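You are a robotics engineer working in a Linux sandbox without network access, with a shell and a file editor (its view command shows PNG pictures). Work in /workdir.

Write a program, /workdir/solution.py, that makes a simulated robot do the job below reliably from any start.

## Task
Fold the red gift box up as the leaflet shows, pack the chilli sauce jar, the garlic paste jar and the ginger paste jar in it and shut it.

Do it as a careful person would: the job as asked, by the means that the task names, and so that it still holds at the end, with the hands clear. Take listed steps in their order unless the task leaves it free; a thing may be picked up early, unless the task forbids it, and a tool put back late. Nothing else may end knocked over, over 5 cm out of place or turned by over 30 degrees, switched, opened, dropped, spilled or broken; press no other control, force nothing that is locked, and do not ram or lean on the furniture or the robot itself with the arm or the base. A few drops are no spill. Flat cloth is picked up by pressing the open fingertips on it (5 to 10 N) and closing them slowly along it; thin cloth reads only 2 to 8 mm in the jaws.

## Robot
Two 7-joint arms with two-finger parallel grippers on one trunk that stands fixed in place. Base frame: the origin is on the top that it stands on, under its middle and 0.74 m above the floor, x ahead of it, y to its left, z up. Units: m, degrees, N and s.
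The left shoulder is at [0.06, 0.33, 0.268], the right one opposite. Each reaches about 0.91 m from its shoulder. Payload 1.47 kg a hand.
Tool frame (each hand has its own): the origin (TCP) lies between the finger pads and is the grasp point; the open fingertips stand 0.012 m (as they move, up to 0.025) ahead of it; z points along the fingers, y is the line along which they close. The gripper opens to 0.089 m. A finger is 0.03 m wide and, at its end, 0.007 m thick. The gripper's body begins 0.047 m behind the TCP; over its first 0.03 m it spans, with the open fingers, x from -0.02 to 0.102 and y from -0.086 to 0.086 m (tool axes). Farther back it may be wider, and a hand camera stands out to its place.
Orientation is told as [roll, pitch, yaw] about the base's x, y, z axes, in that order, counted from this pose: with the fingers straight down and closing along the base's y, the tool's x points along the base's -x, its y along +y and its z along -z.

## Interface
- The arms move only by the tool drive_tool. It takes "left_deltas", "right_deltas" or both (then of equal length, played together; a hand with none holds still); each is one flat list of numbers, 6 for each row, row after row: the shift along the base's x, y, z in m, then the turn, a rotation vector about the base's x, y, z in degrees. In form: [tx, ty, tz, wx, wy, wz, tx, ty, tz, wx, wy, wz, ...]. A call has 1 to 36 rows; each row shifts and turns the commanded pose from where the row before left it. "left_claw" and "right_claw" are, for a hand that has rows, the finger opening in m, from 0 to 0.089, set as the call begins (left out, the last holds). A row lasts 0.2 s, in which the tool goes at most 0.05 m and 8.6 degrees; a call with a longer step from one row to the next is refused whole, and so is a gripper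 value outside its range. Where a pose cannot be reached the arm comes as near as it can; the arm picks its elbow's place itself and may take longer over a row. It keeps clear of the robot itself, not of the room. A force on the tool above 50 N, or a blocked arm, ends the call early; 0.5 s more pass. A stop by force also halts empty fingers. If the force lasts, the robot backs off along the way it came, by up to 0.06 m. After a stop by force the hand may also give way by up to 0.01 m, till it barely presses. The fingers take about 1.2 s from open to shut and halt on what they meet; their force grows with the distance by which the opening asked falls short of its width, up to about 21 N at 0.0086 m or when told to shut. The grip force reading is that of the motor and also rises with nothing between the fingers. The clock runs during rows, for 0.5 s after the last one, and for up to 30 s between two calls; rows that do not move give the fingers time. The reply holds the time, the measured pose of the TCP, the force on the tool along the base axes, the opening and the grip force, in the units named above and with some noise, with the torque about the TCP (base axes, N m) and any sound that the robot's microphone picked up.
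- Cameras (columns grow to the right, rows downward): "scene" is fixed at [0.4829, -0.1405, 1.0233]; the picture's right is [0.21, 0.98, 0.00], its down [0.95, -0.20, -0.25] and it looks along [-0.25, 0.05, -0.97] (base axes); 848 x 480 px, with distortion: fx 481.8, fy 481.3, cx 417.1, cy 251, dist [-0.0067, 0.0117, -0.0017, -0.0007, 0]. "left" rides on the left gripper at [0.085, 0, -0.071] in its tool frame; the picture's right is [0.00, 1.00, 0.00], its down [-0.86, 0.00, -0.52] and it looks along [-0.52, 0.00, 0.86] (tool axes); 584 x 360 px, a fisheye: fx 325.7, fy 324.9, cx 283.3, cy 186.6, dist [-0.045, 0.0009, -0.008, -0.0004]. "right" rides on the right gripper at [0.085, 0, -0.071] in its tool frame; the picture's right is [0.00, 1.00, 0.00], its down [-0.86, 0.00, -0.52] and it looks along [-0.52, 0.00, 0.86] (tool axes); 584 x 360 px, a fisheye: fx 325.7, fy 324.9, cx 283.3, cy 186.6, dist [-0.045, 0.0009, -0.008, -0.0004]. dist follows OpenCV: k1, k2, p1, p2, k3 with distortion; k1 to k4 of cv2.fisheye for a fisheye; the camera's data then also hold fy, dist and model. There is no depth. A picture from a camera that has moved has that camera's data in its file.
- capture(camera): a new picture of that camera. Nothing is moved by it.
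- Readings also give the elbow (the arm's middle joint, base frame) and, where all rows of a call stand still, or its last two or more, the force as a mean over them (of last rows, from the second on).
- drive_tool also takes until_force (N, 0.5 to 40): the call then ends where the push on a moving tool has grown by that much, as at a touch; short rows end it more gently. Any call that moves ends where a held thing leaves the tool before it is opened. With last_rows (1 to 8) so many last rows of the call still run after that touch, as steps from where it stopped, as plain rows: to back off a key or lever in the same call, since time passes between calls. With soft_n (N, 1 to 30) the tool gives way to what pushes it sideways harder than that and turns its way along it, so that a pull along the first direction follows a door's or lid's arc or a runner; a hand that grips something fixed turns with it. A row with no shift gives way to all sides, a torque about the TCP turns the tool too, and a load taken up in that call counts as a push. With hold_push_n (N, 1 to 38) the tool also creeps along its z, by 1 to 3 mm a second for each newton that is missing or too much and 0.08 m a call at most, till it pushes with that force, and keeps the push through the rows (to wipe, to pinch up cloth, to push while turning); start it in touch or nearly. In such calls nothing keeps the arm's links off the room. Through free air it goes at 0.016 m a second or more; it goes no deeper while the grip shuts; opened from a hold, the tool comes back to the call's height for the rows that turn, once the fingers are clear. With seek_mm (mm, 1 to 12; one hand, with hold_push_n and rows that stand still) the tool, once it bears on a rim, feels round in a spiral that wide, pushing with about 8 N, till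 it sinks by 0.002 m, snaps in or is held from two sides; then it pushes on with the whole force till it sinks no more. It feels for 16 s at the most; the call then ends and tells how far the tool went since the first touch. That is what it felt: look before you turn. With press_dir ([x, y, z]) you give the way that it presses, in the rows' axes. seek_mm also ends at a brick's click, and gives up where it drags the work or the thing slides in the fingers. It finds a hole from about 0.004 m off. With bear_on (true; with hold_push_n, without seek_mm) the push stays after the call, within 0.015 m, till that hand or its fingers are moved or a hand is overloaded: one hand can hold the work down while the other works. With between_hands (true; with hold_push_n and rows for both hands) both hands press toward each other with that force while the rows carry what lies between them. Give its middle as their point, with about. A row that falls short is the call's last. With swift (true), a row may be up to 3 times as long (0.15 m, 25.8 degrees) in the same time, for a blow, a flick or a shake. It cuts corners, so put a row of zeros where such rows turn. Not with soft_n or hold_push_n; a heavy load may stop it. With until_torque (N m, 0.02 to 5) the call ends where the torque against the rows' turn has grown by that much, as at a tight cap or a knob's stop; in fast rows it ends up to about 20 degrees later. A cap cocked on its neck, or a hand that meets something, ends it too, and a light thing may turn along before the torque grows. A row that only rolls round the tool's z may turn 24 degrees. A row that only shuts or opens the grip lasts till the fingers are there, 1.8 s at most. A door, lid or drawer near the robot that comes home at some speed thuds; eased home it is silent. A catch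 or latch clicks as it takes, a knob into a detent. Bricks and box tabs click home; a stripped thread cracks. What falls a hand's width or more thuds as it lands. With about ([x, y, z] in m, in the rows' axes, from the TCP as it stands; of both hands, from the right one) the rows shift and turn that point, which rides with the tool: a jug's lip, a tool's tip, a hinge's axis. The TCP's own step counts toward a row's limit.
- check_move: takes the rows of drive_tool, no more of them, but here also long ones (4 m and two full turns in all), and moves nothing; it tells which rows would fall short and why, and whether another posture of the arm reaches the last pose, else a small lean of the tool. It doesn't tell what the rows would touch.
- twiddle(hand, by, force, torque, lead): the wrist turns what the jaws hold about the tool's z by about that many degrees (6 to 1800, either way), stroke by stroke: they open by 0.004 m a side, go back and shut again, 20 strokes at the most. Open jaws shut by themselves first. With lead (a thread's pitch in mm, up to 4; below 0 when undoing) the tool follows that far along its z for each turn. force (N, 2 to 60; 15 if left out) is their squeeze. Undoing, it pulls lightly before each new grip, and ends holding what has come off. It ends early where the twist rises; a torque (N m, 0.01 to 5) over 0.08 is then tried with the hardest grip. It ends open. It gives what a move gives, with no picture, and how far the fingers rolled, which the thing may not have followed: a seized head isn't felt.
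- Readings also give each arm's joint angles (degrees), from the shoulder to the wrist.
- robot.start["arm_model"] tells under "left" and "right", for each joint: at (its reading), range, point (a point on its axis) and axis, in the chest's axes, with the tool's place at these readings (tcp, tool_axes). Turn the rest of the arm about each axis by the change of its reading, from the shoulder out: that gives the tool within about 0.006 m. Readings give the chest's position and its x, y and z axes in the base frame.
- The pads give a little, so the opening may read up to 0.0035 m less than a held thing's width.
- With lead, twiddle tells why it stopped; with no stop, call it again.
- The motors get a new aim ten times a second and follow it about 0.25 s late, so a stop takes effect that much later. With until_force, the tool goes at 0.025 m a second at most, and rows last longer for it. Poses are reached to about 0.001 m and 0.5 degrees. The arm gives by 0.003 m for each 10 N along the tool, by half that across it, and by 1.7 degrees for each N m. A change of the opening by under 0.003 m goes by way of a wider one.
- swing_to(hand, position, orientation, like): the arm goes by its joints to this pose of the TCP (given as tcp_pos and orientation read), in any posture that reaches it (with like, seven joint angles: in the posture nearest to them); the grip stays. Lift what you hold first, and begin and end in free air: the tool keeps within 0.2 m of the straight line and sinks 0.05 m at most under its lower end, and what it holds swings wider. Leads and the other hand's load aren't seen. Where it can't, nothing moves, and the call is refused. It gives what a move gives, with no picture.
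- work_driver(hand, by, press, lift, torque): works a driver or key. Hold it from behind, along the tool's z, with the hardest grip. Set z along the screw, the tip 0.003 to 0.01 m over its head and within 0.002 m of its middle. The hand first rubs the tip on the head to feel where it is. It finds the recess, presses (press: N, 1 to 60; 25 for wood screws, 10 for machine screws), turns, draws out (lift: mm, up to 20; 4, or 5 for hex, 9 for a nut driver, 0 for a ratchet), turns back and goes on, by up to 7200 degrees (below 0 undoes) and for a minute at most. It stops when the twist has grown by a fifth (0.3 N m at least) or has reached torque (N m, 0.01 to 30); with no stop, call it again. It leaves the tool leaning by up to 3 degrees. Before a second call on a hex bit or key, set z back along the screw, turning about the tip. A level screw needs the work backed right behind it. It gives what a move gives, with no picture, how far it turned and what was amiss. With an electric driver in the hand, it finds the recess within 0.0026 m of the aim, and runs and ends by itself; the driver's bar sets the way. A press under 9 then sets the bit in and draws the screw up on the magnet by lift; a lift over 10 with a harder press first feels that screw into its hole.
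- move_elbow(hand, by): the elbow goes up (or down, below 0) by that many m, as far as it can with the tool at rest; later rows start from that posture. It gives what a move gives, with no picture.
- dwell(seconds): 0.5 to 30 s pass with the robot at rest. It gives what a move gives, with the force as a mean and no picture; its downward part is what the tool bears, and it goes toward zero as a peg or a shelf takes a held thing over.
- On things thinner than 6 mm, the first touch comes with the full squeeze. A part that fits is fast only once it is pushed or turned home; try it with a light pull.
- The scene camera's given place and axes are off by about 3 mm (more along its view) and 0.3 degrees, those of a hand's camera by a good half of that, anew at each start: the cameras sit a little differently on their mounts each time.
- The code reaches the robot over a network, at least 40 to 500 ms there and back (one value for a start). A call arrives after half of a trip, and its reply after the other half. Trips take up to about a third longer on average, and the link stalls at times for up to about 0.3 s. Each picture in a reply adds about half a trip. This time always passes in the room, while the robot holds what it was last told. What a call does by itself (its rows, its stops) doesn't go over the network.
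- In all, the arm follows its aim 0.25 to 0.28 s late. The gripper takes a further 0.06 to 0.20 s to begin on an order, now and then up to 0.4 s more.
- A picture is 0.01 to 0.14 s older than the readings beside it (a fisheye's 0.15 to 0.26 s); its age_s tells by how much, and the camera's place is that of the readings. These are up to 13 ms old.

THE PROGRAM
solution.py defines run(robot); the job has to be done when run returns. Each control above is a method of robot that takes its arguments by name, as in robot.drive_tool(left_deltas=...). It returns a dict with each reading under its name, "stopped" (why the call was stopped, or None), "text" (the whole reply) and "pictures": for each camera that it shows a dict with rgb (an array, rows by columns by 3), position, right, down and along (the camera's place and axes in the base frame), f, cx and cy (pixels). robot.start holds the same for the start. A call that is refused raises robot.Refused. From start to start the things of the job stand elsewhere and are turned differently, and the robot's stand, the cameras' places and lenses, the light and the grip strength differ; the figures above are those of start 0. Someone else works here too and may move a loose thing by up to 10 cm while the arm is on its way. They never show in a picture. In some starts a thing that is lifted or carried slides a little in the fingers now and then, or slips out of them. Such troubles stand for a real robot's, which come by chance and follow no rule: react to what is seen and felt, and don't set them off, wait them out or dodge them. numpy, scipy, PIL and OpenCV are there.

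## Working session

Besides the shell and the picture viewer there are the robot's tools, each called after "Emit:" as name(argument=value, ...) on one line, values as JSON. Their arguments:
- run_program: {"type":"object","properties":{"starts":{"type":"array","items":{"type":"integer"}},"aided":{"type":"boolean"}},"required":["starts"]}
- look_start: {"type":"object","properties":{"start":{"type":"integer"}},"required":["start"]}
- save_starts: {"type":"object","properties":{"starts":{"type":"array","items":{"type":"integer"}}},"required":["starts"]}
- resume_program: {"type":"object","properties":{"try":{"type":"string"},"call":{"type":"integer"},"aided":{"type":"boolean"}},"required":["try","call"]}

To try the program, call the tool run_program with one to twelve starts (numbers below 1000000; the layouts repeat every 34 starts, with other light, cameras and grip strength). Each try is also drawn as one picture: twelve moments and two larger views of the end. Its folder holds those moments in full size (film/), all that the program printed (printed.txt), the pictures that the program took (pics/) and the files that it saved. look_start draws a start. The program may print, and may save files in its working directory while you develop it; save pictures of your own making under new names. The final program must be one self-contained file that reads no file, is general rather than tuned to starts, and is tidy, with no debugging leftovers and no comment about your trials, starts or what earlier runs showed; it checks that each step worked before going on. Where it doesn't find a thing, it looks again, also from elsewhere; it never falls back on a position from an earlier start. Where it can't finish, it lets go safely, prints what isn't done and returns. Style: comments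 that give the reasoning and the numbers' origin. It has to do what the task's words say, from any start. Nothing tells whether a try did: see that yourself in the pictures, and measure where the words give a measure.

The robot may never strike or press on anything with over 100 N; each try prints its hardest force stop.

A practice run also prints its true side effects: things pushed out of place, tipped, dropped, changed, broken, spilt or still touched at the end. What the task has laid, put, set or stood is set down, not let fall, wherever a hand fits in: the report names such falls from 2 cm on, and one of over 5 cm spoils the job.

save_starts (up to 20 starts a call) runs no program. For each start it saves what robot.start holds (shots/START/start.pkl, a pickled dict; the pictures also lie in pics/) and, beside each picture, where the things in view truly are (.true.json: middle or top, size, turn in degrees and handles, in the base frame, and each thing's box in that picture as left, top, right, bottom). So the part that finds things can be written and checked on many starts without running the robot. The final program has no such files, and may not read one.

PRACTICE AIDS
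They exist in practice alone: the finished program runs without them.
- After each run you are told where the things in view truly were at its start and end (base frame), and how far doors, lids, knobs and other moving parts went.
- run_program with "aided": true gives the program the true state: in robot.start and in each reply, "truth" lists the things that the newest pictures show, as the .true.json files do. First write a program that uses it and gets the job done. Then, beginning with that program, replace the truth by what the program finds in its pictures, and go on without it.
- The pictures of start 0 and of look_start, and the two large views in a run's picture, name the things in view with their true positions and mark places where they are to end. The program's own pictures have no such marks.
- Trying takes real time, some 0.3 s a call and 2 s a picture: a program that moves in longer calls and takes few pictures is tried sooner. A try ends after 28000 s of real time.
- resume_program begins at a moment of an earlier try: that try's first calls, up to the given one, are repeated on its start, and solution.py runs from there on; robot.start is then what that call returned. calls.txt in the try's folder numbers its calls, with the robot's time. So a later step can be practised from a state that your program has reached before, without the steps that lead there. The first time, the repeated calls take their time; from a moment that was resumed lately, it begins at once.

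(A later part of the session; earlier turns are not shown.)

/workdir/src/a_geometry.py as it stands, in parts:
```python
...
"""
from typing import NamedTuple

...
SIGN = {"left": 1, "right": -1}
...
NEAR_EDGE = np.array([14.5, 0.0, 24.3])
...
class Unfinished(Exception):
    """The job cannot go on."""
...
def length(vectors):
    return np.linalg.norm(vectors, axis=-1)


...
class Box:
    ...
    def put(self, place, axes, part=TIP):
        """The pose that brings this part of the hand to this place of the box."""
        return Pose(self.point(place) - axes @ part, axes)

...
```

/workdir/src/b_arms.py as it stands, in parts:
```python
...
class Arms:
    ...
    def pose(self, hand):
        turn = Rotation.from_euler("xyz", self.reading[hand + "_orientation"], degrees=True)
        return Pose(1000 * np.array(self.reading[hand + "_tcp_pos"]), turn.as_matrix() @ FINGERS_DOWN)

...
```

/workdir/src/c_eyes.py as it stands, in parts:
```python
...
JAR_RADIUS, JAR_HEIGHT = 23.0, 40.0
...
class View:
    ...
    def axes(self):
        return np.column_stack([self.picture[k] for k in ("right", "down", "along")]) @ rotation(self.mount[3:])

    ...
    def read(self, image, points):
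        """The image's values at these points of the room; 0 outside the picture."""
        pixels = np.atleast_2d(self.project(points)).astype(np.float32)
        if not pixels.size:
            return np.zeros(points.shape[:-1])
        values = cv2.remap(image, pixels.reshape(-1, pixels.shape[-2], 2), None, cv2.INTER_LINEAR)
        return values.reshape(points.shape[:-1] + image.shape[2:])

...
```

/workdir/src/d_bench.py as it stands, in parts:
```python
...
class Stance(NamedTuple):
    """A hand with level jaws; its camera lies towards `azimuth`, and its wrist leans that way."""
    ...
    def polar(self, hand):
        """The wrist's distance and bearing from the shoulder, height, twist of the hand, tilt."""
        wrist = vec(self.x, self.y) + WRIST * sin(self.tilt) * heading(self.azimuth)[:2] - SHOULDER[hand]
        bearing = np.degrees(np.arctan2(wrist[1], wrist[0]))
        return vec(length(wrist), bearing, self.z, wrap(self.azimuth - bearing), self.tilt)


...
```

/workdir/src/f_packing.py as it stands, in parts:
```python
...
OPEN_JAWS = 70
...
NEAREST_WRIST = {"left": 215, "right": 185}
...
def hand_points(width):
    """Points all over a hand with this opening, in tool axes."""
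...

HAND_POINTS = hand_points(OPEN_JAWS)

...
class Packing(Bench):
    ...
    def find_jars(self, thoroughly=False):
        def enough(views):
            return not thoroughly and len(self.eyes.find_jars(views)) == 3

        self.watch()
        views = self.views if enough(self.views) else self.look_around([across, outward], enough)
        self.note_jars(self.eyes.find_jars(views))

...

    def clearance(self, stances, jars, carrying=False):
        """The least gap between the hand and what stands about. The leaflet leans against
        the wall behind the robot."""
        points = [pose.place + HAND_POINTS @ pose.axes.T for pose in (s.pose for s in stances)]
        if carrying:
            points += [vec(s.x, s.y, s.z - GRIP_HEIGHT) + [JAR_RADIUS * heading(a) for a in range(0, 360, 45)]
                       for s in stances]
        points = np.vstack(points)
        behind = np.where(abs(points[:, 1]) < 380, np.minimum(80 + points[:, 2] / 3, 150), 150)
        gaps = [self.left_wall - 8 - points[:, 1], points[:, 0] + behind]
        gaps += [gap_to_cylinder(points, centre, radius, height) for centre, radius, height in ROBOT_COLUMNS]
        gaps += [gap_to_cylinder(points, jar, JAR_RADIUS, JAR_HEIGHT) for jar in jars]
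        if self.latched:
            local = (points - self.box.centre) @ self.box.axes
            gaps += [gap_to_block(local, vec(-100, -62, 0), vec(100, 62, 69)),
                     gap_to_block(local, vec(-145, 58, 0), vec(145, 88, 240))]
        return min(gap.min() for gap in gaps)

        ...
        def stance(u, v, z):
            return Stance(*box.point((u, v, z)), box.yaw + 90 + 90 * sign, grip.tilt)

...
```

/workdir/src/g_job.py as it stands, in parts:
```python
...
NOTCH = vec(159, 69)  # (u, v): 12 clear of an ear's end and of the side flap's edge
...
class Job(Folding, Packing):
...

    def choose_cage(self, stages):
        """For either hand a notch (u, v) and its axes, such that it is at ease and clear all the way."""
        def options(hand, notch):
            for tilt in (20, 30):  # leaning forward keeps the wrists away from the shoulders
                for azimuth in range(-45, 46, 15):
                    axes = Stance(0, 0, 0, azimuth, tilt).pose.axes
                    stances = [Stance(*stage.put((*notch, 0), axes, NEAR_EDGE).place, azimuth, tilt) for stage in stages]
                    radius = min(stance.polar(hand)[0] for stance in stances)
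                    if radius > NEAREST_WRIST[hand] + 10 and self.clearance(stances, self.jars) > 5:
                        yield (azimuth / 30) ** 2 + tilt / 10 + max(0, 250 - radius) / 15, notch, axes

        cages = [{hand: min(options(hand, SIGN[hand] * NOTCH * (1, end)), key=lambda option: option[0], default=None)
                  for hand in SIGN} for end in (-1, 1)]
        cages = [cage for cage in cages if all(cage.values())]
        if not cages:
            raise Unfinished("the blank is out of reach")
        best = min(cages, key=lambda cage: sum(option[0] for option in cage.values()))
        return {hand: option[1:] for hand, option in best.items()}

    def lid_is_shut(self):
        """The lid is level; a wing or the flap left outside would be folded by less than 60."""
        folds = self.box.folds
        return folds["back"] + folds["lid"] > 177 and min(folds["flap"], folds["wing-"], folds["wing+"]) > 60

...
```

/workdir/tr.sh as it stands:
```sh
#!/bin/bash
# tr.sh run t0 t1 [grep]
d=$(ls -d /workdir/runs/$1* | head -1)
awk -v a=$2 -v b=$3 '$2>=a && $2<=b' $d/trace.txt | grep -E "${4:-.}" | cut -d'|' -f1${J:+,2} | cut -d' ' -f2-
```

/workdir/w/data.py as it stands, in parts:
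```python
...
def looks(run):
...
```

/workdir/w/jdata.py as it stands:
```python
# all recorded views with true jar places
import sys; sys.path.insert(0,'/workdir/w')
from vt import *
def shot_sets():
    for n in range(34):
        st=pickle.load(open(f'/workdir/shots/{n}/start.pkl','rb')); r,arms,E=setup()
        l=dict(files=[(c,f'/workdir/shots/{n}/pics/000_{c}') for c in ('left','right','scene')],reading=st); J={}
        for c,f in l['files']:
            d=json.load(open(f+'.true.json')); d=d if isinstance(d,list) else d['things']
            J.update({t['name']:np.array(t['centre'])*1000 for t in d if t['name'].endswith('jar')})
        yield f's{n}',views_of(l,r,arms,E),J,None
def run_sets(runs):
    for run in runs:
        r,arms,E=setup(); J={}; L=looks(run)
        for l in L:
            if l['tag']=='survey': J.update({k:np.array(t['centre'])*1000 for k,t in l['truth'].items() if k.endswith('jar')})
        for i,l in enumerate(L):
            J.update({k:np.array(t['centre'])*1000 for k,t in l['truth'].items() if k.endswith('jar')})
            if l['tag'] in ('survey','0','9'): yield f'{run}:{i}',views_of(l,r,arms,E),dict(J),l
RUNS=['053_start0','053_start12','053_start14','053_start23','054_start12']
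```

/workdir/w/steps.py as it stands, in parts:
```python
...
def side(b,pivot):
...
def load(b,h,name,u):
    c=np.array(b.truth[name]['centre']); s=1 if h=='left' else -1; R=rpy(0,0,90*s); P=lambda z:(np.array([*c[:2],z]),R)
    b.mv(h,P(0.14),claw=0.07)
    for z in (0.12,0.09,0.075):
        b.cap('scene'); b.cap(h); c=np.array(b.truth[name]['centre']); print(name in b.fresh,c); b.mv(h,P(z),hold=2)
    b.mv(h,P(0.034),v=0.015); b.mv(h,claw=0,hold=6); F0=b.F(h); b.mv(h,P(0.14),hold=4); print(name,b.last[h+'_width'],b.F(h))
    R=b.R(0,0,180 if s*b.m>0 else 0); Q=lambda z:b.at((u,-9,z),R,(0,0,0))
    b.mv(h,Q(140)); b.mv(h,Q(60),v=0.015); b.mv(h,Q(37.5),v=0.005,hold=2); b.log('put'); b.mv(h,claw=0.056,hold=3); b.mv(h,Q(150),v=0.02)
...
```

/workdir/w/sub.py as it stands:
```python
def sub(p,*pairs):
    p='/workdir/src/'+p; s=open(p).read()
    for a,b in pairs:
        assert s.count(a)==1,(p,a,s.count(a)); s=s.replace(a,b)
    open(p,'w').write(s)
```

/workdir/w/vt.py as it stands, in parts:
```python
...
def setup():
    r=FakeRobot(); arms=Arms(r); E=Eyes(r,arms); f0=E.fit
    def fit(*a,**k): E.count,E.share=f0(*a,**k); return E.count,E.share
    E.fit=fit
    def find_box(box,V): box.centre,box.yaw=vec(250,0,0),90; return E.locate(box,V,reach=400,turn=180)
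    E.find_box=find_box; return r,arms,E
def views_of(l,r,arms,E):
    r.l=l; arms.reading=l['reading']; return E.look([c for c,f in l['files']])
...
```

```bash
cd /workdir; cat runs/065_start67/log.txt | cut -c1-200; ./tr.sh 065_start67 295 316; ./tr.sh 065_start67 20 130 'jar' | cut -c1-150
```

```text
[36s] survey: box 260,8,102  | est  ey0.48
jars [[340, 269], [299, -342], [114, 177]] wall 677
[93s] 0 clear the table: box 260,8,102 err 1.1 -0.5 -0.12  ey0.49
  jars [[299, -341], [266, 481], [295, 439]] []
[112s] 1 lay the blank straight: box 266,3,94 err 1.2 -1.0 -0.15  ey0.45
[166s] 2 raise the front wall: box 267,4,94 err 1.0 -0.5 0.03 f=54 ey0.45
[278s] 3 raise the back wall: box 290,38,92 err 1.0 -0.9 0.05 f=26 ey0.45
[280s] 4 crease the back wall: box 290,38,92  | est b=84 be+=-11 be-=-11 f=27 ey0.43
[324s] 5 crease the front wall: box 265,36,82 err 2.6 -0.6 0.40 be+=-9 f=84 fe+=-10 fe-=-10 | est  ey0.44
[401s] 6 fold the ears in: box 265,-30,65 err 0.7 -0.6 -0.04 be+=87 f=74 fe+=91 fe-=-10 | est  ey0.45
[487s] 7 fold the ears in: box 265,30,115 err 1.0 -0.4 0.16 be-=86 f=78 fe+=90 fe-=90 ey0.44
  ** heard: click, click 540.9
[557s] 8 roll a side wall in: box 249,-21,78 err 1.2 -0.6 -0.02 be+=90 be-=86 f=89 fe+=90 fe-=90 i+=99 o+=90 r+=80 ey0.46
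  ** heard: click, click 603.1
[617s] 9 roll a side wall in: box 254,1,91 err 1.3 -0.8 -0.06 be+=90 f=89 fe-=90 i+=101 i-=98 o+=90 o-=90 r+=78 r-=81 | est fe-=94 ey0.46
295 press<pin L*274,100,30 F-3,2,22 w0.0 R 383,-151,255 F-0,-0,0 w0.1 ey299,-326  
296 press<pin L*274,100,30 F-3,1,21 w0.0 R 383,-151,255 F0,0,-0 w0.1 ey299,-326  
299 overfold_front_wall<<module> L 274,100,30 F-3,1,21 w0.0 R*437,-22,35 F-1,0,0 w0.1 ey299,-249  
303 overfold_front_wall<<module> L 273,100,30 F-3,0,21 w0.0 R*334,-25,64 F3,0,1 w0.1 ey299,-273  
305 crush<overfold_front_wall L 273,100,30 F-3,-0,21 w0.0 R*326,-26,57 F5,-0,6 w0.1 ey299,-273  
306 crush<overfold_front_wall L 273,100,30 F-3,0,21 w0.0 R*325,-26,55 F5,-2,18 w0.1 ey299,-273  
308 crush<overfold_front_wall L 273,100,29 F-6,0,21 w0.0 R*325,-25,53 F7,-4,30 w0.1 ey297,-268  
310 crush<overfold_front_wall L 271,100,29 F-9,0,23 w0.0 R*325,-24,48 F6,-6,37 w0.1 ey296,-271  
311 overfold_front_wall<<module> L 271,100,30 F0,-1,1 w0.0 R*325,-24,51 F0,-1,6 w0.1 ey299,-271 stopped in row 3 (left hand): the force on the tool passed i 
312 get_clear<<module> L*271,100,31 F0,-0,-0 w0.0 R 325,-24,51 F1,-1,5 w0.1 ey297,-271  
315 get_clear<<module> L*292,110,117 F0,0,0 w0.0 R 325,-24,51 F1,-0,5 w0.1 ey290,-271  
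316 get_clear<<module> L*292,109,170 F-0,-0,1 w0.0 R 325,-24,51 F2,-1,5 w0.1 ey294,-271  
42 move_jar<<genexpr> L*385,316,255 F0,-0,-0 w89.0 R 385,-152,256 F-0,0,-0 w88.9 ey313,-325  
44 move_jar<<genexpr> L 385,316,254 F-0,-0,-0 w89.0 R*386,-315,255 F-0,0,0 w88.9 ey313,-348  
47 move_jar<<genexpr> L*338,269,83 F0,-0,-0 w70.1 R 386,-315,255 F0,-0,0 w88.9 ey313,-348  
48 settle<move_jar L*342,269,82 F0,0,0 w70.1 R 386,-315,255 F0,-0,0 w88.9 ey313,-348  
51 take_jar<move_jar L*342,268,34 F-1,0,-0 w70.1 R 386,-315,255 F1,0,0 w88.9 ey314,-348  
54 pinch<take_jar L*342,268,34 F0,-0,0 w45.5 R 386,-315,255 F0,-0,0 w88.9 ey316,-348  
58 move_jar<<genexpr> L*270,484,45 F0,1,-1 w45.5 R 386,-315,255 F-0,-0,-0 w88.9 ey312,-348  
59 settle<move_jar L*268,485,46 F-0,0,-1 w45.5 R 386,-315,255 F0,0,0 w88.9 ey311,-348  
60 set_jar_down<move_jar L*269,485,39 F-0,-0,-1 w45.5 R 386,-315,255 F-1,-0,0 w88.9 ey314,-348  
62 set_jar_down<move_jar L*268,485,34 F-0,1,-1 w45.5 R 386,-315,255 F0,1,0 w88.9 ey318,-348 stopped in row 5 (left hand): the force on the tool change
64 leave_jar<move_jar L*268,485,34 F0,-0,-0 w55.8 R 386,-315,255 F-0,-0,-0 w88.9 ey318,-348  
66 leave_jar<move_jar L*269,484,136 F-0,-0,-0 w55.8 R 386,-315,255 F-1,-0,-0 w88.9 ey258,-348  
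70 leave_jar<move_jar L*384,150,257 F-1,-0,0 w55.8 R 386,-315,255 F-0,-0,-0 w88.9 ey302,-348  
76 move_jar<<genexpr> L*386,316,256 F-0,1,-0 w55.8 R 384,-148,254 F-0,1,0 w88.9 ey306,-327  
77 move_jar<<genexpr> L 386,316,255 F-0,0,0 w55.8 R*386,-315,254 F-0,-1,0 w88.9 ey306,-348  
83 move_jar<<genexpr> L*112,176,84 F-0,-0,-1 w69.4 R 386,-315,254 F-0,-0,-0 w88.9 ey392,-348  
84 settle<move_jar L*113,175,82 F0,0,0 w69.4 R 386,-315,254 F-0,-0,-0 w88.9 ey391,-348  
86 move_jar<<genexpr> L*113,176,82 F-0,0,-0 w69.4 R 386,-315,254 F0,-0,0 w88.9 ey391,-348  
90 move_jar<<genexpr> L*387,316,256 F0,-0,-0 w69.4 R 386,-315,254 F0,0,0 w88.9 ey310,-348  
```

```bash
cd /workdir; cat src/c_eyes.py
```

```text
# ------------------------------------------------------------------------------------------------
# Seeing
# ------------------------------------------------------------------------------------------------

JAR_RADIUS, JAR_HEIGHT = 23.0, 40.0
# Redness is log(red / green), which shade hardly changes: card 0.6 to 0.9, table and cut edges 0.1 to 0.3.
RED = 0.47
LID_FRAME = [(-76, 130.6), (76, 130.6), (76, 219.4), (-76, 219.4)]  # a gold line on the lid's outside
# How far a camera may sit off its given place and axes, as the robot's description tells.
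MOUNT_ERROR = {"left": [1.8] * 3 + [0.18] * 3, "right": [1.8] * 3 + [0.18] * 3, "scene": [3] * 3 + [0.3] * 3}
FOLD_RANGE = {"front": (0, 110), "back": (0, 110), "lid": (-10, 100), "flap": (-10, 110),
              "front ear": (-35, 125), "back ear": (-35, 125), "wing": (-10, 100)}


def edge_points(outline, spacing):
    """Points round a convex outline, and the outward normal at each."""
    corners = np.array(outline, float)
    points, normals = [], []
    for a, b in zip(corners, np.roll(corners, -1, axis=0)):
        normal = unit(vec(b[1] - a[1], a[0] - b[0]))
        count = max(1, int(length(b - a) / spacing))
        points += [a + (b - a) * (k + 0.5) / count for k in range(count)]
        normals += [normal * np.sign(normal @ (a - corners.mean(axis=0)))] * count
    return np.array(points), np.array(normals)


class Blank:
    """Sample points of the flat blank, each with the number of its panel."""

    def __init__(self):
        self.names = list(PANELS)
        self.sides = [edge_points(panel.outline, np.inf) for panel in PANELS.values()]
        rims = [edge_points(panel.outline, 8) for panel in PANELS.values()]
        rim, outward = (np.vstack(part) for part in zip(*rims))
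        panel = np.concatenate([[k] * len(points) for k, (points, _) in enumerate(rims)])
        frame, off_frame = edge_points(LID_FRAME, 8)
        # Red may end at the rim of the top (face 1), at that of the underside, and at either side of the frame.
        self.edge = np.vstack([rim, rim, frame - off_frame / 2, frame + off_frame / 2])
        self.outward = np.vstack([outward, outward, off_frame, -off_frame])
        self.edge_panel = np.r_[panel, panel, [self.names.index("lid")] * 2 * len(frame)]
        self.edge_face = np.where(np.arange(len(self.edge)) < len(rim), 1.0, -1.0)
        self.is_print = np.arange(len(self.edge)) >= 2 * len(rim)
        self.is_cut = self.panel_at(self.edge + self.outward) < 0  # and not a crease
        grid = np.mgrid[-231:232:21, -110:290:20].reshape(2, -1).T.astype(float)
        self.faces = grid[self.panel_at(grid) >= 0]
        self.face_panel = self.panel_at(self.faces)
        # carries[j, k]: panel k turns with the crease of panel j
        self.carries = np.eye(len(PANELS), dtype=bool)
        for k, panel in enumerate(PANELS.values()):
            if panel.parent:
                self.carries[:, k] |= self.carries[:, self.names.index(panel.parent)]

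    def covers(self, k, points):
        middles, normals = self.sides[k]
        return (points @ normals.T <= (middles * normals).sum(axis=1)).all(axis=1)

    def panel_at(self, points):
        return np.max([np.where(self.covers(k, points), k, -1) for k in range(len(self.names))], axis=0)


BLANK = Blank()


class Card:
    """The blank as it is placed and folded, in the base frame."""

    def __init__(self, centre, yaw, folds):
        turn, places = rotation(UP * yaw), panel_places(folds)
        self.turns = np.array([turn @ places[name][0] for name in PANELS])
        self.shifts = np.array([centre + turn @ places[name][1] for name in PANELS])

    def way(self, panels, flat, z=0.0):
        return np.einsum("nij,nj->ni", self.turns[panels], np.c_[flat, np.broadcast_to(z, len(flat))])

    def place(self, panels, flat, z=HALF_CARD):
        return self.way(panels, flat, z) + self.shifts[panels]

    def first_hit(self, eye, points):
        """Where each line of sight first meets card, as a share of the way to its point; or inf."""
        nearest = np.full(len(points), np.inf)
        for k, (turn, shift) in enumerate(zip(self.turns, self.shifts)):
            start, rays = (eye - shift) @ turn, (points - eye) @ turn
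            share = (HALF_CARD - start[2]) / np.where(rays[:, 2] == 0, 1e-9, rays[:, 2])
            hit = (share > 0) & BLANK.covers(k, start[:2] + share[:, None] * rays[:, :2])
            nearest = np.where(hit, np.minimum(nearest, share), nearest)
        return nearest

    def edges(self, view):
        """The places at which this camera should see red end: at the box's outline, and on both
        sides of a brown cut edge or a gold line. Gives their panels, points and one pixel's step off the red."""
        panels, face = BLANK.edge_panel, BLANK.edge_face
        points = self.place(panels, BLANK.edge, HALF_CARD * (1 + face))
        outward, normal = self.way(panels, BLANK.outward), self.turns[panels, :, 2] * face[:, None]
        rays = points - view.place
        across = unit(np.cross(np.cross(outward, normal), rays))
        pixel = length(rays) / view.picture["f"]
        cut_width = -2 * HALF_CARD * dot(normal, across) / pixel
        shows_cut = BLANK.is_cut & (dot(outward, rays) < 0) & (abs(cut_width) > 1.3)
        steps = across * (pixel * np.sign(np.where(shows_cut, cut_width, dot(outward, across))))[:, None]
        keep = np.flatnonzero((shows_cut | (dot(normal, rays) < 0)) & (view.read(view.usable, points) > 0.99))
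        at, inside, outside = np.split(self.first_hit(view.place, np.vstack(
            [points[keep] + k * steps[keep] for k in (0, -3, 4)])), 3)
        ends = (shows_cut | BLANK.is_print)[keep] | np.isinf(outside)
        keep = keep[(at > 1 - 3 / length(rays[keep])) & np.isfinite(inside) & ends]
        return panels[keep], points[keep], steps[keep]


class View:
    """One picture and its camera."""

    def __init__(self, camera, picture, mount, hidden_by=()):
        self.camera, self.picture, self.mount = camera, picture, mount
        self.colours = np.log(cv2.GaussianBlur(picture["rgb"].astype(np.float32), (0, 0), 0.6) + 6)
        self.redness = self.colours[..., 0] - self.colours[..., 1]
        blind = (picture["rgb"].max(axis=2) < 3).astype(np.uint8)  # beyond the lens's circle
        for corners in hidden_by:
            cv2.fillConvexPoly(blind, cv2.convexHull(self.project(corners).astype(np.int32)), 1)
        self.usable = 1 - cv2.dilate(blind, np.ones((7, 7), np.uint8)).astype(np.float32)

    @property
    def place(self):
        return 1000 * np.array(self.picture["position"]) + self.axes @ self.mount[:3]

    @property
    def axes(self):
        return np.column_stack([self.picture[k] for k in ("right", "down", "along")]) @ rotation(self.mount[3:])

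    def project(self, points):
        picture, k = self.picture, self.picture["dist"]
        x, y, z = np.moveaxis((points - self.place) @ self.axes, -1, 0)
        radius = np.hypot(x, y) + 1e-9
        angle = np.minimum(np.arctan2(radius, z), 1.35)
        if picture["model"] == "fisheye":
            a, b = (angle * np.polyval([*k[::-1], 1], angle ** 2) * c / radius for c in (x, y))
        else:
            x, y = (np.tan(np.minimum(angle, 1)) * c / radius for c in (x, y))
            r2 = x * x + y * y
            scale = np.polyval([k[4], k[1], k[0], 1], r2)
            a = x * scale + 2 * k[2] * x * y + k[3] * (r2 + 2 * x * x)
            b = y * scale + 2 * k[3] * x * y + k[2] * (r2 + 2 * y * y)
        return np.stack([picture["cx"] + picture["f"] * a, picture["cy"] + picture["fy"] * b], axis=-1)

    def read(self, image, points):
        """The image's values at these points of the room; 0 outside the picture."""
        pixels = np.atleast_2d(self.project(points)).astype(np.float32)
        if not pixels.size:
            return np.zeros(points.shape[:-1])
        values = cv2.remap(image, pixels.reshape(-1, pixels.shape[-2], 2), None, cv2.INTER_LINEAR)
        return values.reshape(points.shape[:-1] + image.shape[2:])

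    def find_edges(self, points, steps, reach):
        """How many pixels off each point red ends, within `reach`, and how sharply: 0 to 1."""
        offsets = np.arange(-reach - 2, reach + 2.1, 0.5)
        lines = points[:, None] + offsets[:, None] * steps[:, None]
        # Three lines side by side even out the dashes of the corrugation.
        along = np.cross(steps, unit(points - self.place))[:, None]
        profile = np.mean([self.read(self.redness, lines + k * along) for k in (-2, 0, 2)], axis=0)
        usable = self.read(self.usable, lines) > 0.99
        drop = (profile[:, 2:-6] - profile[:, 6:-2]) * (profile[:, :-8] > RED) * usable[:, :-8] * usable[:, 8:]
        offsets = offsets[4:-4]
        best = np.argmax(np.minimum(drop, 0.25) + drop / 4 - 0.12 * (offsets / reach) ** 2, axis=1)
        near = np.maximum(drop, 0) ** 2 * (abs(offsets - offsets[best, None]) < 1.6) + 1e-12
        return near @ offsets / near.sum(axis=1), np.clip((drop[np.arange(len(drop)), best] - 0.05) / 0.12, 0, 1)


def finger_corners(pose, width):
    """The corners of the fingers and their links, which hide the middle of the hand's own picture."""
    def block(*ranges):
        return pose.place + np.array(np.meshgrid(*ranges)).reshape(3, -1).T @ pose.axes.T

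    links = np.interp(width, [0, 89], [50, 86])
    return [corners for s in (1, -1) for corners in (
        block((-15, 15), (s * width / 2, s * (width / 2 + 12)), (-25, 24)),
        np.vstack([block((-15, 15), (s * width / 2, s * (width / 2 + 20)), (-15,)),
                   block((-15, 15), (0, s * links), (-50,))]))]


class Eyes:
    def __init__(self, robot, arms):
        self.robot, self.arms = robot, arms
        self.mounts = {camera: np.zeros(6) for camera in MOUNT_ERROR}  # shift and turn, in its own axes

    def look(self, cameras=("left", "right", "scene")):
        return [View(camera, self.robot.capture(camera=camera)["pictures"][camera], self.mounts[camera],
                     finger_corners(self.arms.pose(camera), self.arms.width(camera)) if camera in SIGN else ())
                for camera in cameras]

    # --- the box ---------------------------------------------------------------------------------

    def fit(self, box, views, reaches, ignored=(), mounts=False):
        """Shift, turn and fold the model till its edges lie on those in the pictures (Gauss-Newton).
        Returns the number of edge points in view and the share of them that was found."""
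        loose = [name for name in PANELS if name.rstrip("+-") in FOLD_RANGE and abs(box.folds[name]) > 3
                 and not ("ear" in name and box.folds["outer" + name[-1]] > 45)]
        cameras = list(MOUNT_ERROR) if mounts else []
        spread = vec(40, 40, 15, *[6] * len(loose), *[e for camera in cameras for e in MOUNT_ERROR[camera]])
        gone = np.zeros(len(spread))
        unseen = BLANK.carries[[BLANK.names.index(name) for name in ignored]].any(axis=0)
        for reach in reaches:
            card = Card(box.centre, box.yaw, box.folds)
            matrix, pull, found = np.diag(spread ** -2), -gone / spread ** 2, []
            for view in views:
                panels, points, steps = card.edges(view)
                panels, points, steps = (a[~unseen[panels]] for a in (panels, points, steps))
                if not len(panels):
                    continue
                offsets, sharpness = view.find_edges(points, steps, reach)
                slopes = self.slopes(card, box, view, panels, points, steps, loose, cameras)
                # Neighbouring points err together, so each counts as if it were 2 pixels off.
                weights = sharpness / (1 + (offsets / (0.3 * reach)) ** 2) / 2 ** 2
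                matrix += slopes.T @ (slopes * weights[:, None])
                pull += slopes.T @ (offsets * weights)
                found += list((sharpness > 0.5) & (abs(offsets) < 2))
            change = np.linalg.solve(matrix, pull)
            gone += change
            box.centre, box.yaw = box.centre + vec(*change[:2], 0), box.yaw + change[2]
            for name, turn in zip(loose, change[3:]):
                box.folds[name] += turn
            for camera, part in zip(cameras, change[3 + len(loose):].reshape(-1, 6)):
                self.mounts[camera] += part
        return len(found), np.mean(found) if found else 0.0

    @staticmethod
    def slopes(card, box, view, panels, points, steps, loose, cameras):
        """How many pixels each edge point moves for one mm or degree of each unknown."""
        per_mm = steps / dot(steps, steps)[:, None]

        def turning(axis, about):
            return np.radians(dot(np.cross(axis, points - about), per_mm))

        columns = [per_mm[:, 0], per_mm[:, 1], turning(UP, box.centre)]
        for name in loose:
            k, panel = BLANK.names.index(name), PANELS[name]
            columns.append(turning(card.way([k], [panel.axis]), card.place([k], [panel.hinge]))
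                           * BLANK.carries[k, panels])
        for camera in cameras:
            own = -1.0 * (camera == view.camera)
            columns += [own * per_mm @ axis for axis in view.axes.T]
            columns += [own * turning(axis, view.place) for axis in view.axes.T]
        return np.column_stack(columns)

    @staticmethod
    def evidence(card, views):
        """Edges that are found speak for a model; missing ones, and card where nothing is red, against it."""
        total = 0.0
        for view in views:
            _, points, steps = card.edges(view)
            if len(points):
                total += (view.find_edges(points, steps, 2.5)[1] - 0.4).sum()
            faces = card.place(BLANK.face_panel, BLANK.faces)
            total -= ((view.read(view.redness, faces) < RED) * view.read(view.usable, faces)).sum()
        return total

    def refine(self, box, views, unsure):
        """Refine a place that is known to some 10 mm; unsure folds are tried over their whole range."""
        self.fit(box, views, (14, 14, 9, 6), ignored=unsure)
        for name in unsure:
            least, most = FOLD_RANGE[name.rstrip("+-")]
            # The lid's far end moves fast, so the creases that carry it are tried in finer steps.
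            angles = np.arange(least, most + 1, 2 if name in ("back", "lid") else 4)
            # Where the pictures do not tell, as for a flap inside the box, the expected angle wins.
            box.folds[name] = max(angles, key=lambda angle: self.evidence(
                Card(box.centre, box.yaw, {**box.folds, name: angle}), views) - abs(angle - box.folds[name]) / 15)
        return self.fit(box, views, (9, 6, 4, 3, 3))

    @staticmethod
    def search(box, views, reach, turn, spacing=6):
        """The likeliest places for the box within this reach and turn of its last one: those at which
        most of the model falls on red, and little of it beside."""
        faces = Card(np.zeros(3), 0, box.folds).place(BLANK.face_panel, BLANK.faces)
        levels = np.round(faces[:, 2] / 12).astype(int)
        margin = 330 // spacing  # no part of the blank is farther from its middle
        size = 2 * (reach // spacing)
        x, y = (np.mgrid[:size + 2 * margin, :size + 2 * margin] - margin - size / 2) * spacing + box.centre[:2, None, None]
        red = {}
        for level in set(levels):
            points = np.stack([x, y, np.full(x.shape, max(12 * level, 3))], axis=-1)
            red[level] = sum(np.where(view.read(view.redness, points) > RED, 1, -2)
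                             * view.read(view.usable, points) for view in views).astype(np.float32)
        found = []
        for yaw in box.yaw + np.arange(-turn, turn, 3):
            cells = np.round(faces @ rotation(UP * yaw)[:2].T / spacing).astype(int) + margin
            score = sum(red[level][i:i + size, j:j + size] for (i, j), level in zip(cells, levels))
            i, j = np.add(np.unravel_index(score.argmax(), score.shape), margin)
            found.append((score.max(), x[i, j], y[i, j], yaw))
        boxes = []
        for _, *centre, yaw in sorted(found, reverse=True):
            if all(abs(wrap(yaw - other.yaw)) > 7 for other in boxes):
                boxes.append(Box(centre, yaw, box.folds))
        return boxes[:5]

    def locate(self, box, views, unsure=(), reach=130, turn=45):
        """Bring the box up to date: look where it was, and round about if it fits badly there.
        Returns whether it was found; a true fit finds 0.7 to 0.95 of the model's edges."""
        close_views = [view for view in views if view.camera in SIGN]
        fits = []

        def fits_well(trial):
            count, share = self.refine(trial, close_views, unsure)
            if count > 40 and share > 0.55:
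                fits.append((self.evidence(Card(trial.centre, trial.yaw, trial.folds), close_views), trial))
            return count > 60 and share > 0.8

        if not fits_well(Box(box.centre, box.yaw, box.folds)):
            any(map(fits_well, self.search(box, views, reach, turn)))
        if fits:
            _, best = max(fits, key=lambda fit: fit[0])
            box.centre, box.yaw, box.folds = best.centre, best.yaw, best.folds
        return bool(fits)

    def calibrate(self, box, views):
        """Seen from several sides, the flat blank shows how each camera really sits on its mount."""
        self.fit(box, views, (8, 6, 4, 3, 3, 3), mounts=True)

    def has_moved(self, box, views):
        """Whether the pictures fit the box much better at a place over 7 mm from where it is thought to be."""
        there = Box(box.centre, box.yaw, box.folds)
        if not self.locate(there, views):
            return False
        views = [view for view in views if view.camera in SIGN]
        gain = (self.evidence(Card(there.centre, there.yaw, there.folds), views)
                - self.evidence(Card(box.centre, box.yaw, there.folds), views))
        return gain > 15 and length(there.centre - box.centre) + 2 * abs(there.yaw - box.yaw) > 7

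    @staticmethod
    def find_left_wall(views):
        """The y of the wall at the table's left end, 13 beyond where the wood's warm colour ends."""
        view = max((view for view in views if view.camera == "left"), key=lambda view: view.place[1])
        x, y = np.mgrid[120:280:4, 440:760:4]
        colours = view.read(view.colours, np.stack([x, y, 0 * x], axis=-1))
        warmth = np.median(colours[..., 0] - colours[..., 2], axis=0)
        pale = warmth < np.median(warmth[:15]) - 0.13
        # With less than 530 there would be no room for the arm itself.
        return max(530, 13 + min(y[0, pale], default=760))

    # --- the jars --------------------------------------------------------------------------------

    @staticmethod
    def lid_likeness(view, grid, spacing, spared=2):
        """Above 1 where a jar's lid is: a pale label, 15 in radius and with dark lettering, in a ring
        and a gold rim that are darker and warmer all round, but for `spared` of sixteen sectors."""
        def around(image, radius):
            return np.array([cv2.warpAffine(image, np.c_[np.eye(2), radius / spacing * heading(angle)[:2]],
                                            image.shape[::-1]) for angle in np.arange(0, 360, 22.5)])

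        colours = view.read(view.colours, grid)
        blue, warmth = colours[..., 2], colours[..., 0] - colours[..., 2]
        label = cv2.morphologyEx(blue, cv2.MORPH_CLOSE, np.ones((int(9 / spacing) | 1,) * 2))
        darker = around(label, 11) - np.min([around(blue, r) for r in (21, 23, 25)], axis=0)
        warmer = np.max([around(warmth, r) for r in (18, 21)], axis=0) - around(warmth, 11).mean(axis=0)
        lettering = cv2.GaussianBlur(label - blue, (0, 0), 5 / spacing)
        in_view = around(view.read(view.usable, grid), 17).min(axis=0) > 0.99
        return in_view * np.min([np.sort(darker, axis=0)[spared] / 0.35, np.sort(warmer, axis=0)[spared + 1] / 0.09,
                                 lettering / 0.02], axis=0)

    @staticmethod
    def lid_middle(view, rough):
        """The point near this one round which the label's rings are most even, and how uneven they are
        beyond what their own contrast makes of a slanting view."""
        middles = rough + np.mgrid[-7:7.1:0.7, -7:7.1:0.7, 0:1].reshape(3, -1).T
        rings = np.arange(12, 21)[:, None, None] * [heading(angle) for angle in range(0, 360, 15)]
        blue = view.read(view.colours, middles[:, None] + rings.reshape(-1, 3))[..., 2]
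        blue = blue.reshape(-1, *rings.shape[:2])
        unevenness = blue.std(axis=2).mean(axis=1)
        best = unevenness.argmin()
        return middles[best, :2], unevenness[best] - blue[best].mean(axis=1).std() / 2

    def find_jars(self, views, near=None):
        """The places (x, y) of up to three jars, the surest first; or, with `near`, the nearest first."""
        spacing = 2.0
        low, high = ((-150, -760), (480, 760)) if near is None else (near - 130, near + 130)
        x, y = np.mgrid[low[0]:high[0]:spacing, low[1]:high[1]:spacing]
        grid = np.stack([x, y, np.full(x.shape, JAR_HEIGHT)], axis=-1)
        # Where a jar is expected, less will do: a hand that leans far sees the lid almost edge-on,
        # and its far rim against the arm's white base.
        spared, least_likeness, least_steepness, most_unevenness = (2, 1, 0.42, 0.08) if near is None else (6, 0.7, 0.3, 0.3)
        sightings = []
        for view in views:
            likeness = self.lid_likeness(view, grid, spacing, spared)
            peaks = (likeness > least_likeness) & (likeness == cv2.dilate(likeness, np.ones((21, 21))))
            for rough, score in zip(grid[peaks], likeness[peaks]):
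                place, unevenness = self.lid_middle(view, rough)
                ray = view.place - rough
                steepness = ray[2] / length(ray)
                blur = length(ray) / view.picture["f"] / steepness  # mm of the lid in one pixel
                # The label on a jar's side is pale and lettered too, but not round.
                if steepness > least_steepness and unevenness < most_unevenness:
                    sightings.append((min(score, 2) / blur, place, blur ** -4))
        jars = []
        for _, place, _ in sorted(sightings, key=lambda sighting: -sighting[0]):
            if all(length(place - other) > 2 * JAR_RADIUS - 4 for _, other in jars):
                scores, places, weights = zip(*[s for s in sightings if length(s[1] - place) < 18])
                jars.append((sum(scores), np.average(places, axis=0, weights=weights)))
        jars.sort(key=lambda jar: -jar[0] if near is None else length(jar[1] - near))
        return [place for _, place in jars[:3]]
```

```bash
cd /workdir; cat w/pk.py; cat w/film.py; ls w
```

```text
import sys,glob,os; sys.path.insert(0,'/workdir/w')
from jdata import *
r,arms,E=setup(); ims=[]
for run in [os.path.basename(d) for p in sys.argv[1].split(',') for d in sorted(glob.glob(f'/workdir/runs/{p}*'))]:
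    J={}
    for i,l in enumerate(looks(run)):
        J.update({k[:3]:np.array(t['centre'])[:2]*1000 for k,t in l['truth'].items() if k.endswith('jar')})
        if l['tag'] in ('9','10') and len(l['files'])==3 and abs(l['reading']['left_tcp_pos'][1]-.15)<.02:
            V=views_of(l,r,arms,E); P=E.find_jars(V)
            miss=[(k,q.round().tolist()) for k,q in J.items() if not any(length(p-q)<12 for p in P)]; false=[p.round().tolist() for p in P if not any(length(p-q)<12 for q in J.values())]
            if miss or false:
                print(run,i,round(l['t']),'miss',miss,'false',false)
                if len(ims)<6 and len(sys.argv)>2: ims+=[cv2.resize(v.picture['rgb'],(584,360)) for v in V]
if ims: sheet(ims,3)
import sys,cv2,numpy as np,glob,pickle
# film.py run t0 t1 [cam] [max] : pictures of the looks between two times
run=sorted(glob.glob(f'/workdir/runs/{sys.argv[1]}*'))[0]; t0,t1=float(sys.argv[2]),float(sys.argv[3]); cam=sys.argv[4] if len(sys.argv)>4 else ''
T={int(l.split()[0]):float(l.split()[1]) for l in open(run+'/calls.txt') if l[0].isdigit() or l.strip()[0].isdigit()}
fs=sorted(glob.glob(run+'/pics/*.png')); calls=[float(l.split()[1]) for l in open(run+'/calls.txt') if ' capture' in l]
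fs=fs[-len(calls):] if len(fs)>=len(calls) else fs; calls=calls[-len(fs):]
sel=[(f,t) for f,t in zip(fs,calls) if t0<=t<=t1 and cam.strip('-') in f.split('/')[-1]][:int(sys.argv[5]) if len(sys.argv)>5 else 6]
ims=[]
for f,t in sel:
    im=cv2.resize(cv2.imread(f),(584,345)); cv2.putText(im,f.split('/')[-1][:-4]+f' {t:.0f}',(4,18),0,0.6,(0,255,0),2); ims.append(im)
n=min(3,len(ims))
while len(ims)%n: ims.append(ims[0]*0)
cv2.imwrite('/workdir/w/v.png',np.vstack([np.hstack(ims[i:i+n]) for i in range(0,len(ims),n)]))
cam.py
chain.py
clr.py
cover.py
crop.py
data.py
dev.py
e1.py
e10.py
e11.py
e12.py
e13.py
e14.py
e15.py
e16.py
e17.py
e18.py
e2.py
e3.py
e4.py
e5.py
e6.py
e7.py
e8.py
e9.py
fa.py
film.py
geo.py
h_latch.py
h_plan.py
h_plan2.py
h_short.py
h_slide.py
ikfit.py
jarview.py
jdata.py
jn.py
jrows.pkl
jt.py
jt2.py
jt3.py
jt4.py
kin.py
leaf.png
lib.py
mkplan.py
near.py
near2.py
o1.txt
o2.txt
pack.py
parts.py
pk.py
pk2.pkl
pk2.py
plan_test.py
plan_view.py
pt2.py
pt3.py
rect.py
rect2.py
rect3.py
rect4.py
rest.png
sheet.py
sheet0.png
sheet12.png
sheet18.png
sheet24.png
sheet30.png
sheet6.png
slide_test.py
steps.py
sub.py
t1.py
truth.py
v.png
v1.png
v2.png
vs.py
vt.py
wall.py
```

```bash
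cd /workdir; cat w/jdata.py; python3 w/film.py 065_start67 84 100 - 6; python3 - <<'E'
import sys; sys.path.insert(0,'/workdir/w')
from jdata import *
r,arms,E=setup()
for l in looks('065_start67'):
    if l['t']<120 : print(round(l['t']),l['tag'],len(l['files']),{k[:3]:(np.array(t['centre'])[:2]*1000).round().tolist() for k,t in l['truth'].items() if k.endswith('jar')},[p.round().tolist() for p in E.find_jars(views_of(l,r,arms,E))])
E
```

```text
# all recorded views with true jar places
import sys; sys.path.insert(0,'/workdir/w')
from vt import *
def shot_sets():
    for n in range(34):
        st=pickle.load(open(f'/workdir/shots/{n}/start.pkl','rb')); r,arms,E=setup()
        l=dict(files=[(c,f'/workdir/shots/{n}/pics/000_{c}') for c in ('left','right','scene')],reading=st); J={}
        for c,f in l['files']:
            d=json.load(open(f+'.true.json')); d=d if isinstance(d,list) else d['things']
            J.update({t['name']:np.array(t['centre'])*1000 for t in d if t['name'].endswith('jar')})
        yield f's{n}',views_of(l,r,arms,E),J,None
def run_sets(runs):
    for run in runs:
        r,arms,E=setup(); J={}; L=looks(run)
        for l in L:
            if l['tag']=='survey': J.update({k:np.array(t['centre'])*1000 for k,t in l['truth'].items() if k.endswith('jar')})
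        for i,l in enumerate(L):
            J.update({k:np.array(t['centre'])*1000 for k,t in l['truth'].items() if k.endswith('jar')})
            if l['tag'] in ('survey','0','9'): yield f'{run}:{i}',views_of(l,r,arms,E),dict(J),l
RUNS=['053_start0','053_start12','053_start14','053_start23','054_start12']
10 survey 3 {'chi': [113.0, 177.0], 'gar': [340.0, 270.0], 'gin': [300.0, -341.0]} [[300.0, -344.0], [340.0, 270.0], [115.0, 178.0]]
13 survey 3 {'chi': [113.0, 177.0], 'gar': [340.0, 270.0], 'gin': [300.0, -341.0]} [[341.0, 272.0], [301.0, -340.0], [115.0, 175.0]]
19 survey 1 {'chi': [113.0, 177.0], 'gar': [340.0, 270.0], 'gin': [300.0, -341.0]} [[116.0, 174.0], [341.0, 267.0]]
29 survey 1 {'chi': [113.0, 177.0], 'gar': [340.0, 270.0], 'gin': [300.0, -341.0]} [[298.0, -345.0]]
48 0 1 {'chi': [113.0, 177.0], 'gar': [340.0, 270.0], 'gin': [300.0, -341.0]} [[342.0, 270.0]]
72 0 3 {'chi': [113.0, 177.0], 'gar': [266.0, 483.0], 'gin': [300.0, -341.0]} [[300.0, -344.0], [116.0, 178.0], [267.0, 483.0]]
84 0 1 {'chi': [48.0, 227.0], 'gar': [266.0, 483.0], 'gin': [300.0, -341.0]} []
93 0 3 {'chi': [48.0, 227.0], 'gar': [266.0, 483.0], 'gin': [300.0, -341.0]} [[300.0, -344.0], [266.0, 483.0]]
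99 1 3 {'chi': [48.0, 227.0], 'gar': [266.0, 483.0], 'gin': [300.0, -341.0]} [[299.0, -347.0], [47.0, 220.0], [265.0, 475.0]]
112 1 3 {'chi': [48.0, 227.0], 'gar': [266.0, 483.0], 'gin': [300.0, -341.0]} [[300.0, -344.0], [267.0, 482.0], [52.0, 227.0]]
119 2 3 {'chi': [48.0, 227.0], 'gar': [266.0, 483.0], 'gin': [300.0, -341.0]} [[299.0, -346.0], [265.0, 475.0]]
```

View /workdir/w/v.png

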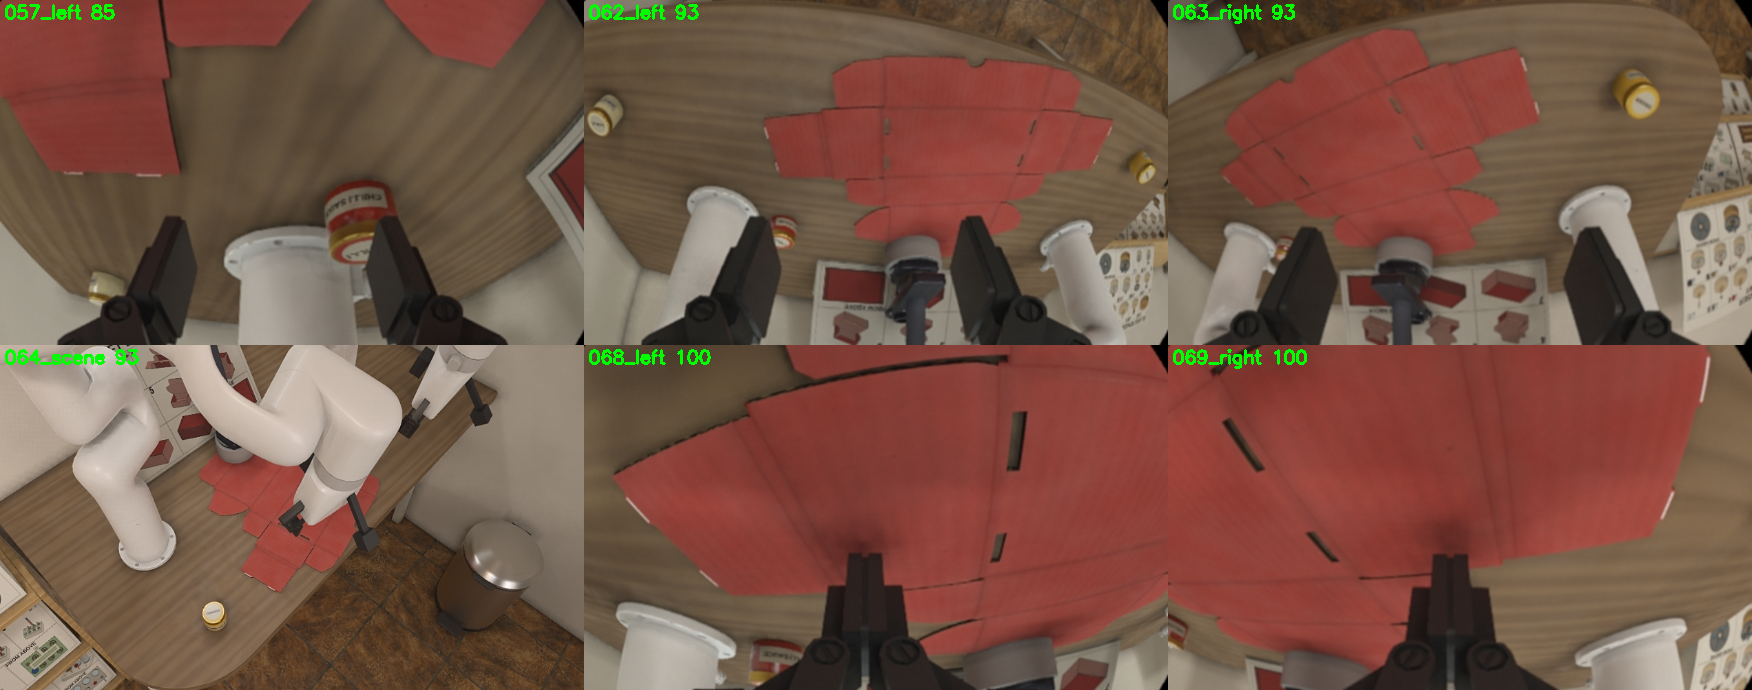

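```bash
cd /workdir; cat > /tmp/ed.py <<'E'
import sys; sys.path.insert(0,'/workdir/w')
from sub import sub
sub('c_eyes.py',
("""                    sightings.append((min(score, 2) / blur, place, blur ** -4))
        jars = []
        for _, place, _ in sorted(sightings, key=lambda sighting: -sighting[0]):
            if all(length(place - other) > 2 * JAR_RADIUS - 4 for _, other in jars):
                scores, places, weights = zip(*[s for s in sightings if length(s[1] - place) < 18])
""","""                    behind = place - ray[:2] * 0.7 * JAR_HEIGHT / ray[2]
                    sightings.append((min(score, 2) / blur, place, blur ** -4, behind))
        jars = []
        for _, place, _, behind in sorted(sightings, key=lambda sighting: -sighting[0]):
            # If the line of sight goes on into a surer jar, it may still be that jar's side.
            if all(length(place - other) > 2 * JAR_RADIUS - 4 and length(behind - other) > JAR_RADIUS + 4
                   for _, other in jars):
                scores, places, weights, _ = zip(*[s for s in sightings if length(s[1] - place) < 18])
"""))
sub('f_packing.py',
("HAND_POINTS = hand_points(OPEN_JAWS)","OPEN_HAND, SHUT_HAND = hand_points(OPEN_JAWS), hand_points(0)"),
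("def clearance(self, stances, jars, carrying=False):","def clearance(self, stances, jars, carrying=False, shape=OPEN_HAND):"),
("pose.place + HAND_POINTS @ pose.axes.T","pose.place + shape @ pose.axes.T"))
sub('g_job.py',("self.clearance(stances, self.jars) > 5","self.clearance(stances, self.jars, shape=SHUT_HAND) > 5"))
E
python3 /tmp/ed.py; grep -l HAND_POINTS w/*.py; python3 w/slide_test.py | grep -E "^(15|21|23|9|16|20|32) "; python3 - <<'E'
import json
for n in (21,23):
  T={}
  for c in ('left','right','scene'):
    d=json.load(open(f'/workdir/shots/{n}/pics/000_{c}.true.json')); d=d if isinstance(d,list) else d['things']; T.update({t['name']:t for t in d})
  print([(k,t['centre'],t.get('yaw')) for k,t in T.items() if k.endswith('jar') or k=='red gift box'])
E
```

```text
w/pt3.py
9  l -69 az0 t20 [322  46]>[331 158] j4 144 ey 456 r 69 az30 t20 [  15 -116]>[ 194 -161] j4 171
15  l -69 az-30 t30 [186 328]>[336 159] j4 174 ey 452 r 69 az0 t20 [178 -18]>[ 193 -158] j4 166
16  l 69 az0 t20 [226  59]>[193 159] j4 166 ey 445 r -69 az0 t20 [ 247 -287]>[ 331 -159] j4 168
20  l -69 az0 t20 [153 152]>[331 158] j4 170 ey 475 r 69 az15 t20 [ 162 -195]>[ 193 -160] j4 174
21  l -69 az0 t20 [251 360]>[331 158] j4 168 ey 455 r 69 az0 t20 [230  13]>[ 193 -158] j4 166
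23 the blank is out of reach
32  l 69 az0 t20 [155  86]>[193 159] j4 166 ey 456 r -69 az15 t20 [ 206 -257]>[ 331 -160] j4 173
[('red gift box', [0.246, 0.187, 0.002], 110.0), ('chilli sauce jar', [0.264, 0.411, 0.02], -36.0), ('garlic paste jar', [0.158, 0.532, 0.02], 12.0), ('ginger paste jar', [0.199, -0.318, 0.02], -15.0)]
[('red gift box', [0.165, -0.139, 0.002], 57.0), ('chilli sauce jar', [0.196, 0.246, 0.02], -144.0), ('garlic paste jar', [0.261, 0.125, 0.02], 47.0), ('ginger paste jar', [0.249, -0.393, 0.02], -28.0)]
```

```bash
cd /workdir; cat > /tmp/ed.py <<'E'
import sys; sys.path.insert(0,'/workdir/w')
s=open('/workdir/src/g_job.py').read()
a=s.index('    def choose_cage(self, stages):'); b=s.index('    def lid_is_shut(self):')
s=s[:a]+'''    def choose_cage(self, stages):
        """For either hand a notch (u, v) and its axes, such that it is at ease and clear all the way."""
        def options(hand, end):
            # Leaning forward keeps the wrists away from the shoulders.
            for play, tilt, azimuth in product((0, 16), (20, 30), range(-45, 46, 15)):
                notch = SIGN[hand] * (NOTCH + (0, play)) * (1, end)
                axes = Stance(0, 0, 0, azimuth, tilt).pose.axes
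                way = [Stance(*stage.put((*notch, 0), axes, NEAR_EDGE).place, azimuth, tilt) for stage in stages]
                radius = min(stance.polar(hand)[0] for stance in way)
                gap = self.clearance(way, self.jars, shape=SHUT_HAND)
                if radius > NEAREST_WRIST[hand] + 10 and gap > 5 and min(stance.x for stance in way) > 70:
                    ease = (azimuth / 30) ** 2 + tilt / 10 + max(0, 250 - radius) / 15
                    yield ease + play / 4 + max(0, 30 - gap) / 8, notch, axes

        cages = [{hand: min(options(hand, end), key=lambda option: option[0], default=None) for hand in SIGN}
                 for end in (-1, 1)]
        cages = [cage for cage in cages if all(cage.values())]
        if not cages:
            raise Unfinished("the blank is out of reach")
        best = min(cages, key=lambda cage: sum(option[0] for option in cage.values()))
        return {hand: option[1:] for hand, option in best.items()}

'''+s[b:]
open('/workdir/src/g_job.py','w').write(s)
from sub import sub
sub('a_geometry.py',("from typing import NamedTuple","from itertools import product\nfrom typing import NamedTuple"))
E
python3 /tmp/ed.py; python3 w/slide_test.py | grep -E "reach|t30|az[-1-9]|85|^(13|9|20|26) "; grep "lift_front_edge\|pin<" runs/063_start57/trace.txt | head -4 | cut -c1-150
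```

```text
3  l 69 az0 t20 [203  87]>[193 159] j4 166 ey 445 r -69 az30 t20 [ 242 -259]>[ 332 -161] j4 167
9  l 69 az0 t20 [215 132]>[193 159] j4 166 ey 448 r -69 az15 t30 [ 127 -201]>[ 336 -159] j4 172
13  l 69 az0 t30 [92 58]>[198 159] j4 160 ey 452 r -69 az0 t20 [ 273 -234]>[ 331 -159] j4 160
14  l -69 az-30 t20 [277 287]>[332 161] j4 163 ey 452 r 69 az0 t20 [178 -47]>[ 193 -158] j4 166
15  l -69 az-30 t30 [186 328]>[336 159] j4 174 ey 452 r 69 az0 t20 [178 -18]>[ 193 -158] j4 166
19  l -69 az-15 t20 [237 247]>[331 160] j4 167 ey 451 r 69 az0 t20 [133 -84]>[ 193 -158] j4 166
20  l -69 az0 t20 [153 152]>[331 158] j4 170 ey 475 r 69 az15 t20 [ 162 -195]>[ 193 -160] j4 174
23 the blank is out of reach
26  l -69 az0 t20 [269 237]>[331 158] j4 161 ey 453 r 69 az0 t30 [ 93 -57]>[ 198 -158] j4 160
32  l 69 az0 t20 [155  86]>[193 159] j4 166 ey 456 r -69 az15 t20 [ 206 -257]>[ 331 -160] j4 173
66 120 pin<raise_front_wall L*150,-108,39 F0,-0,-1 w0.0 R 251,-300,145 F-0,0,0 w0.1 ey236,-358  |[31.9, 17.3, 42.4, 140.4, -25.4, 19.8, -27.8][8.3, -5
70 124 pin<raise_front_wall L*150,-108,29 F-0,3,8 w0.0 R 251,-300,145 F0,0,-0 w0.1 ey227,-358  |[34.4, 18.8, 39.6, 140.2, -28.4, 18.7, -25.3][8.3, -59
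76 132 lift_front_edge<raise_front_wall L 149,-108,28 F-2,7,27 w0.0 R*296,-201,49 F0,0,-1 w0.1 ey227,-329  |[35.2, 18.6, 38.8, 140.5, -29.4, 17.9, -24
77 134 lift_front_edge<raise_front_wall L 149,-108,28 F-3,6,27 w0.0 R*296,-201,27 F-0,0,0 w0.1 ey227,-320  |[35.2, 18.6, 38.8, 140.5, -29.4, 17.9, -24
```

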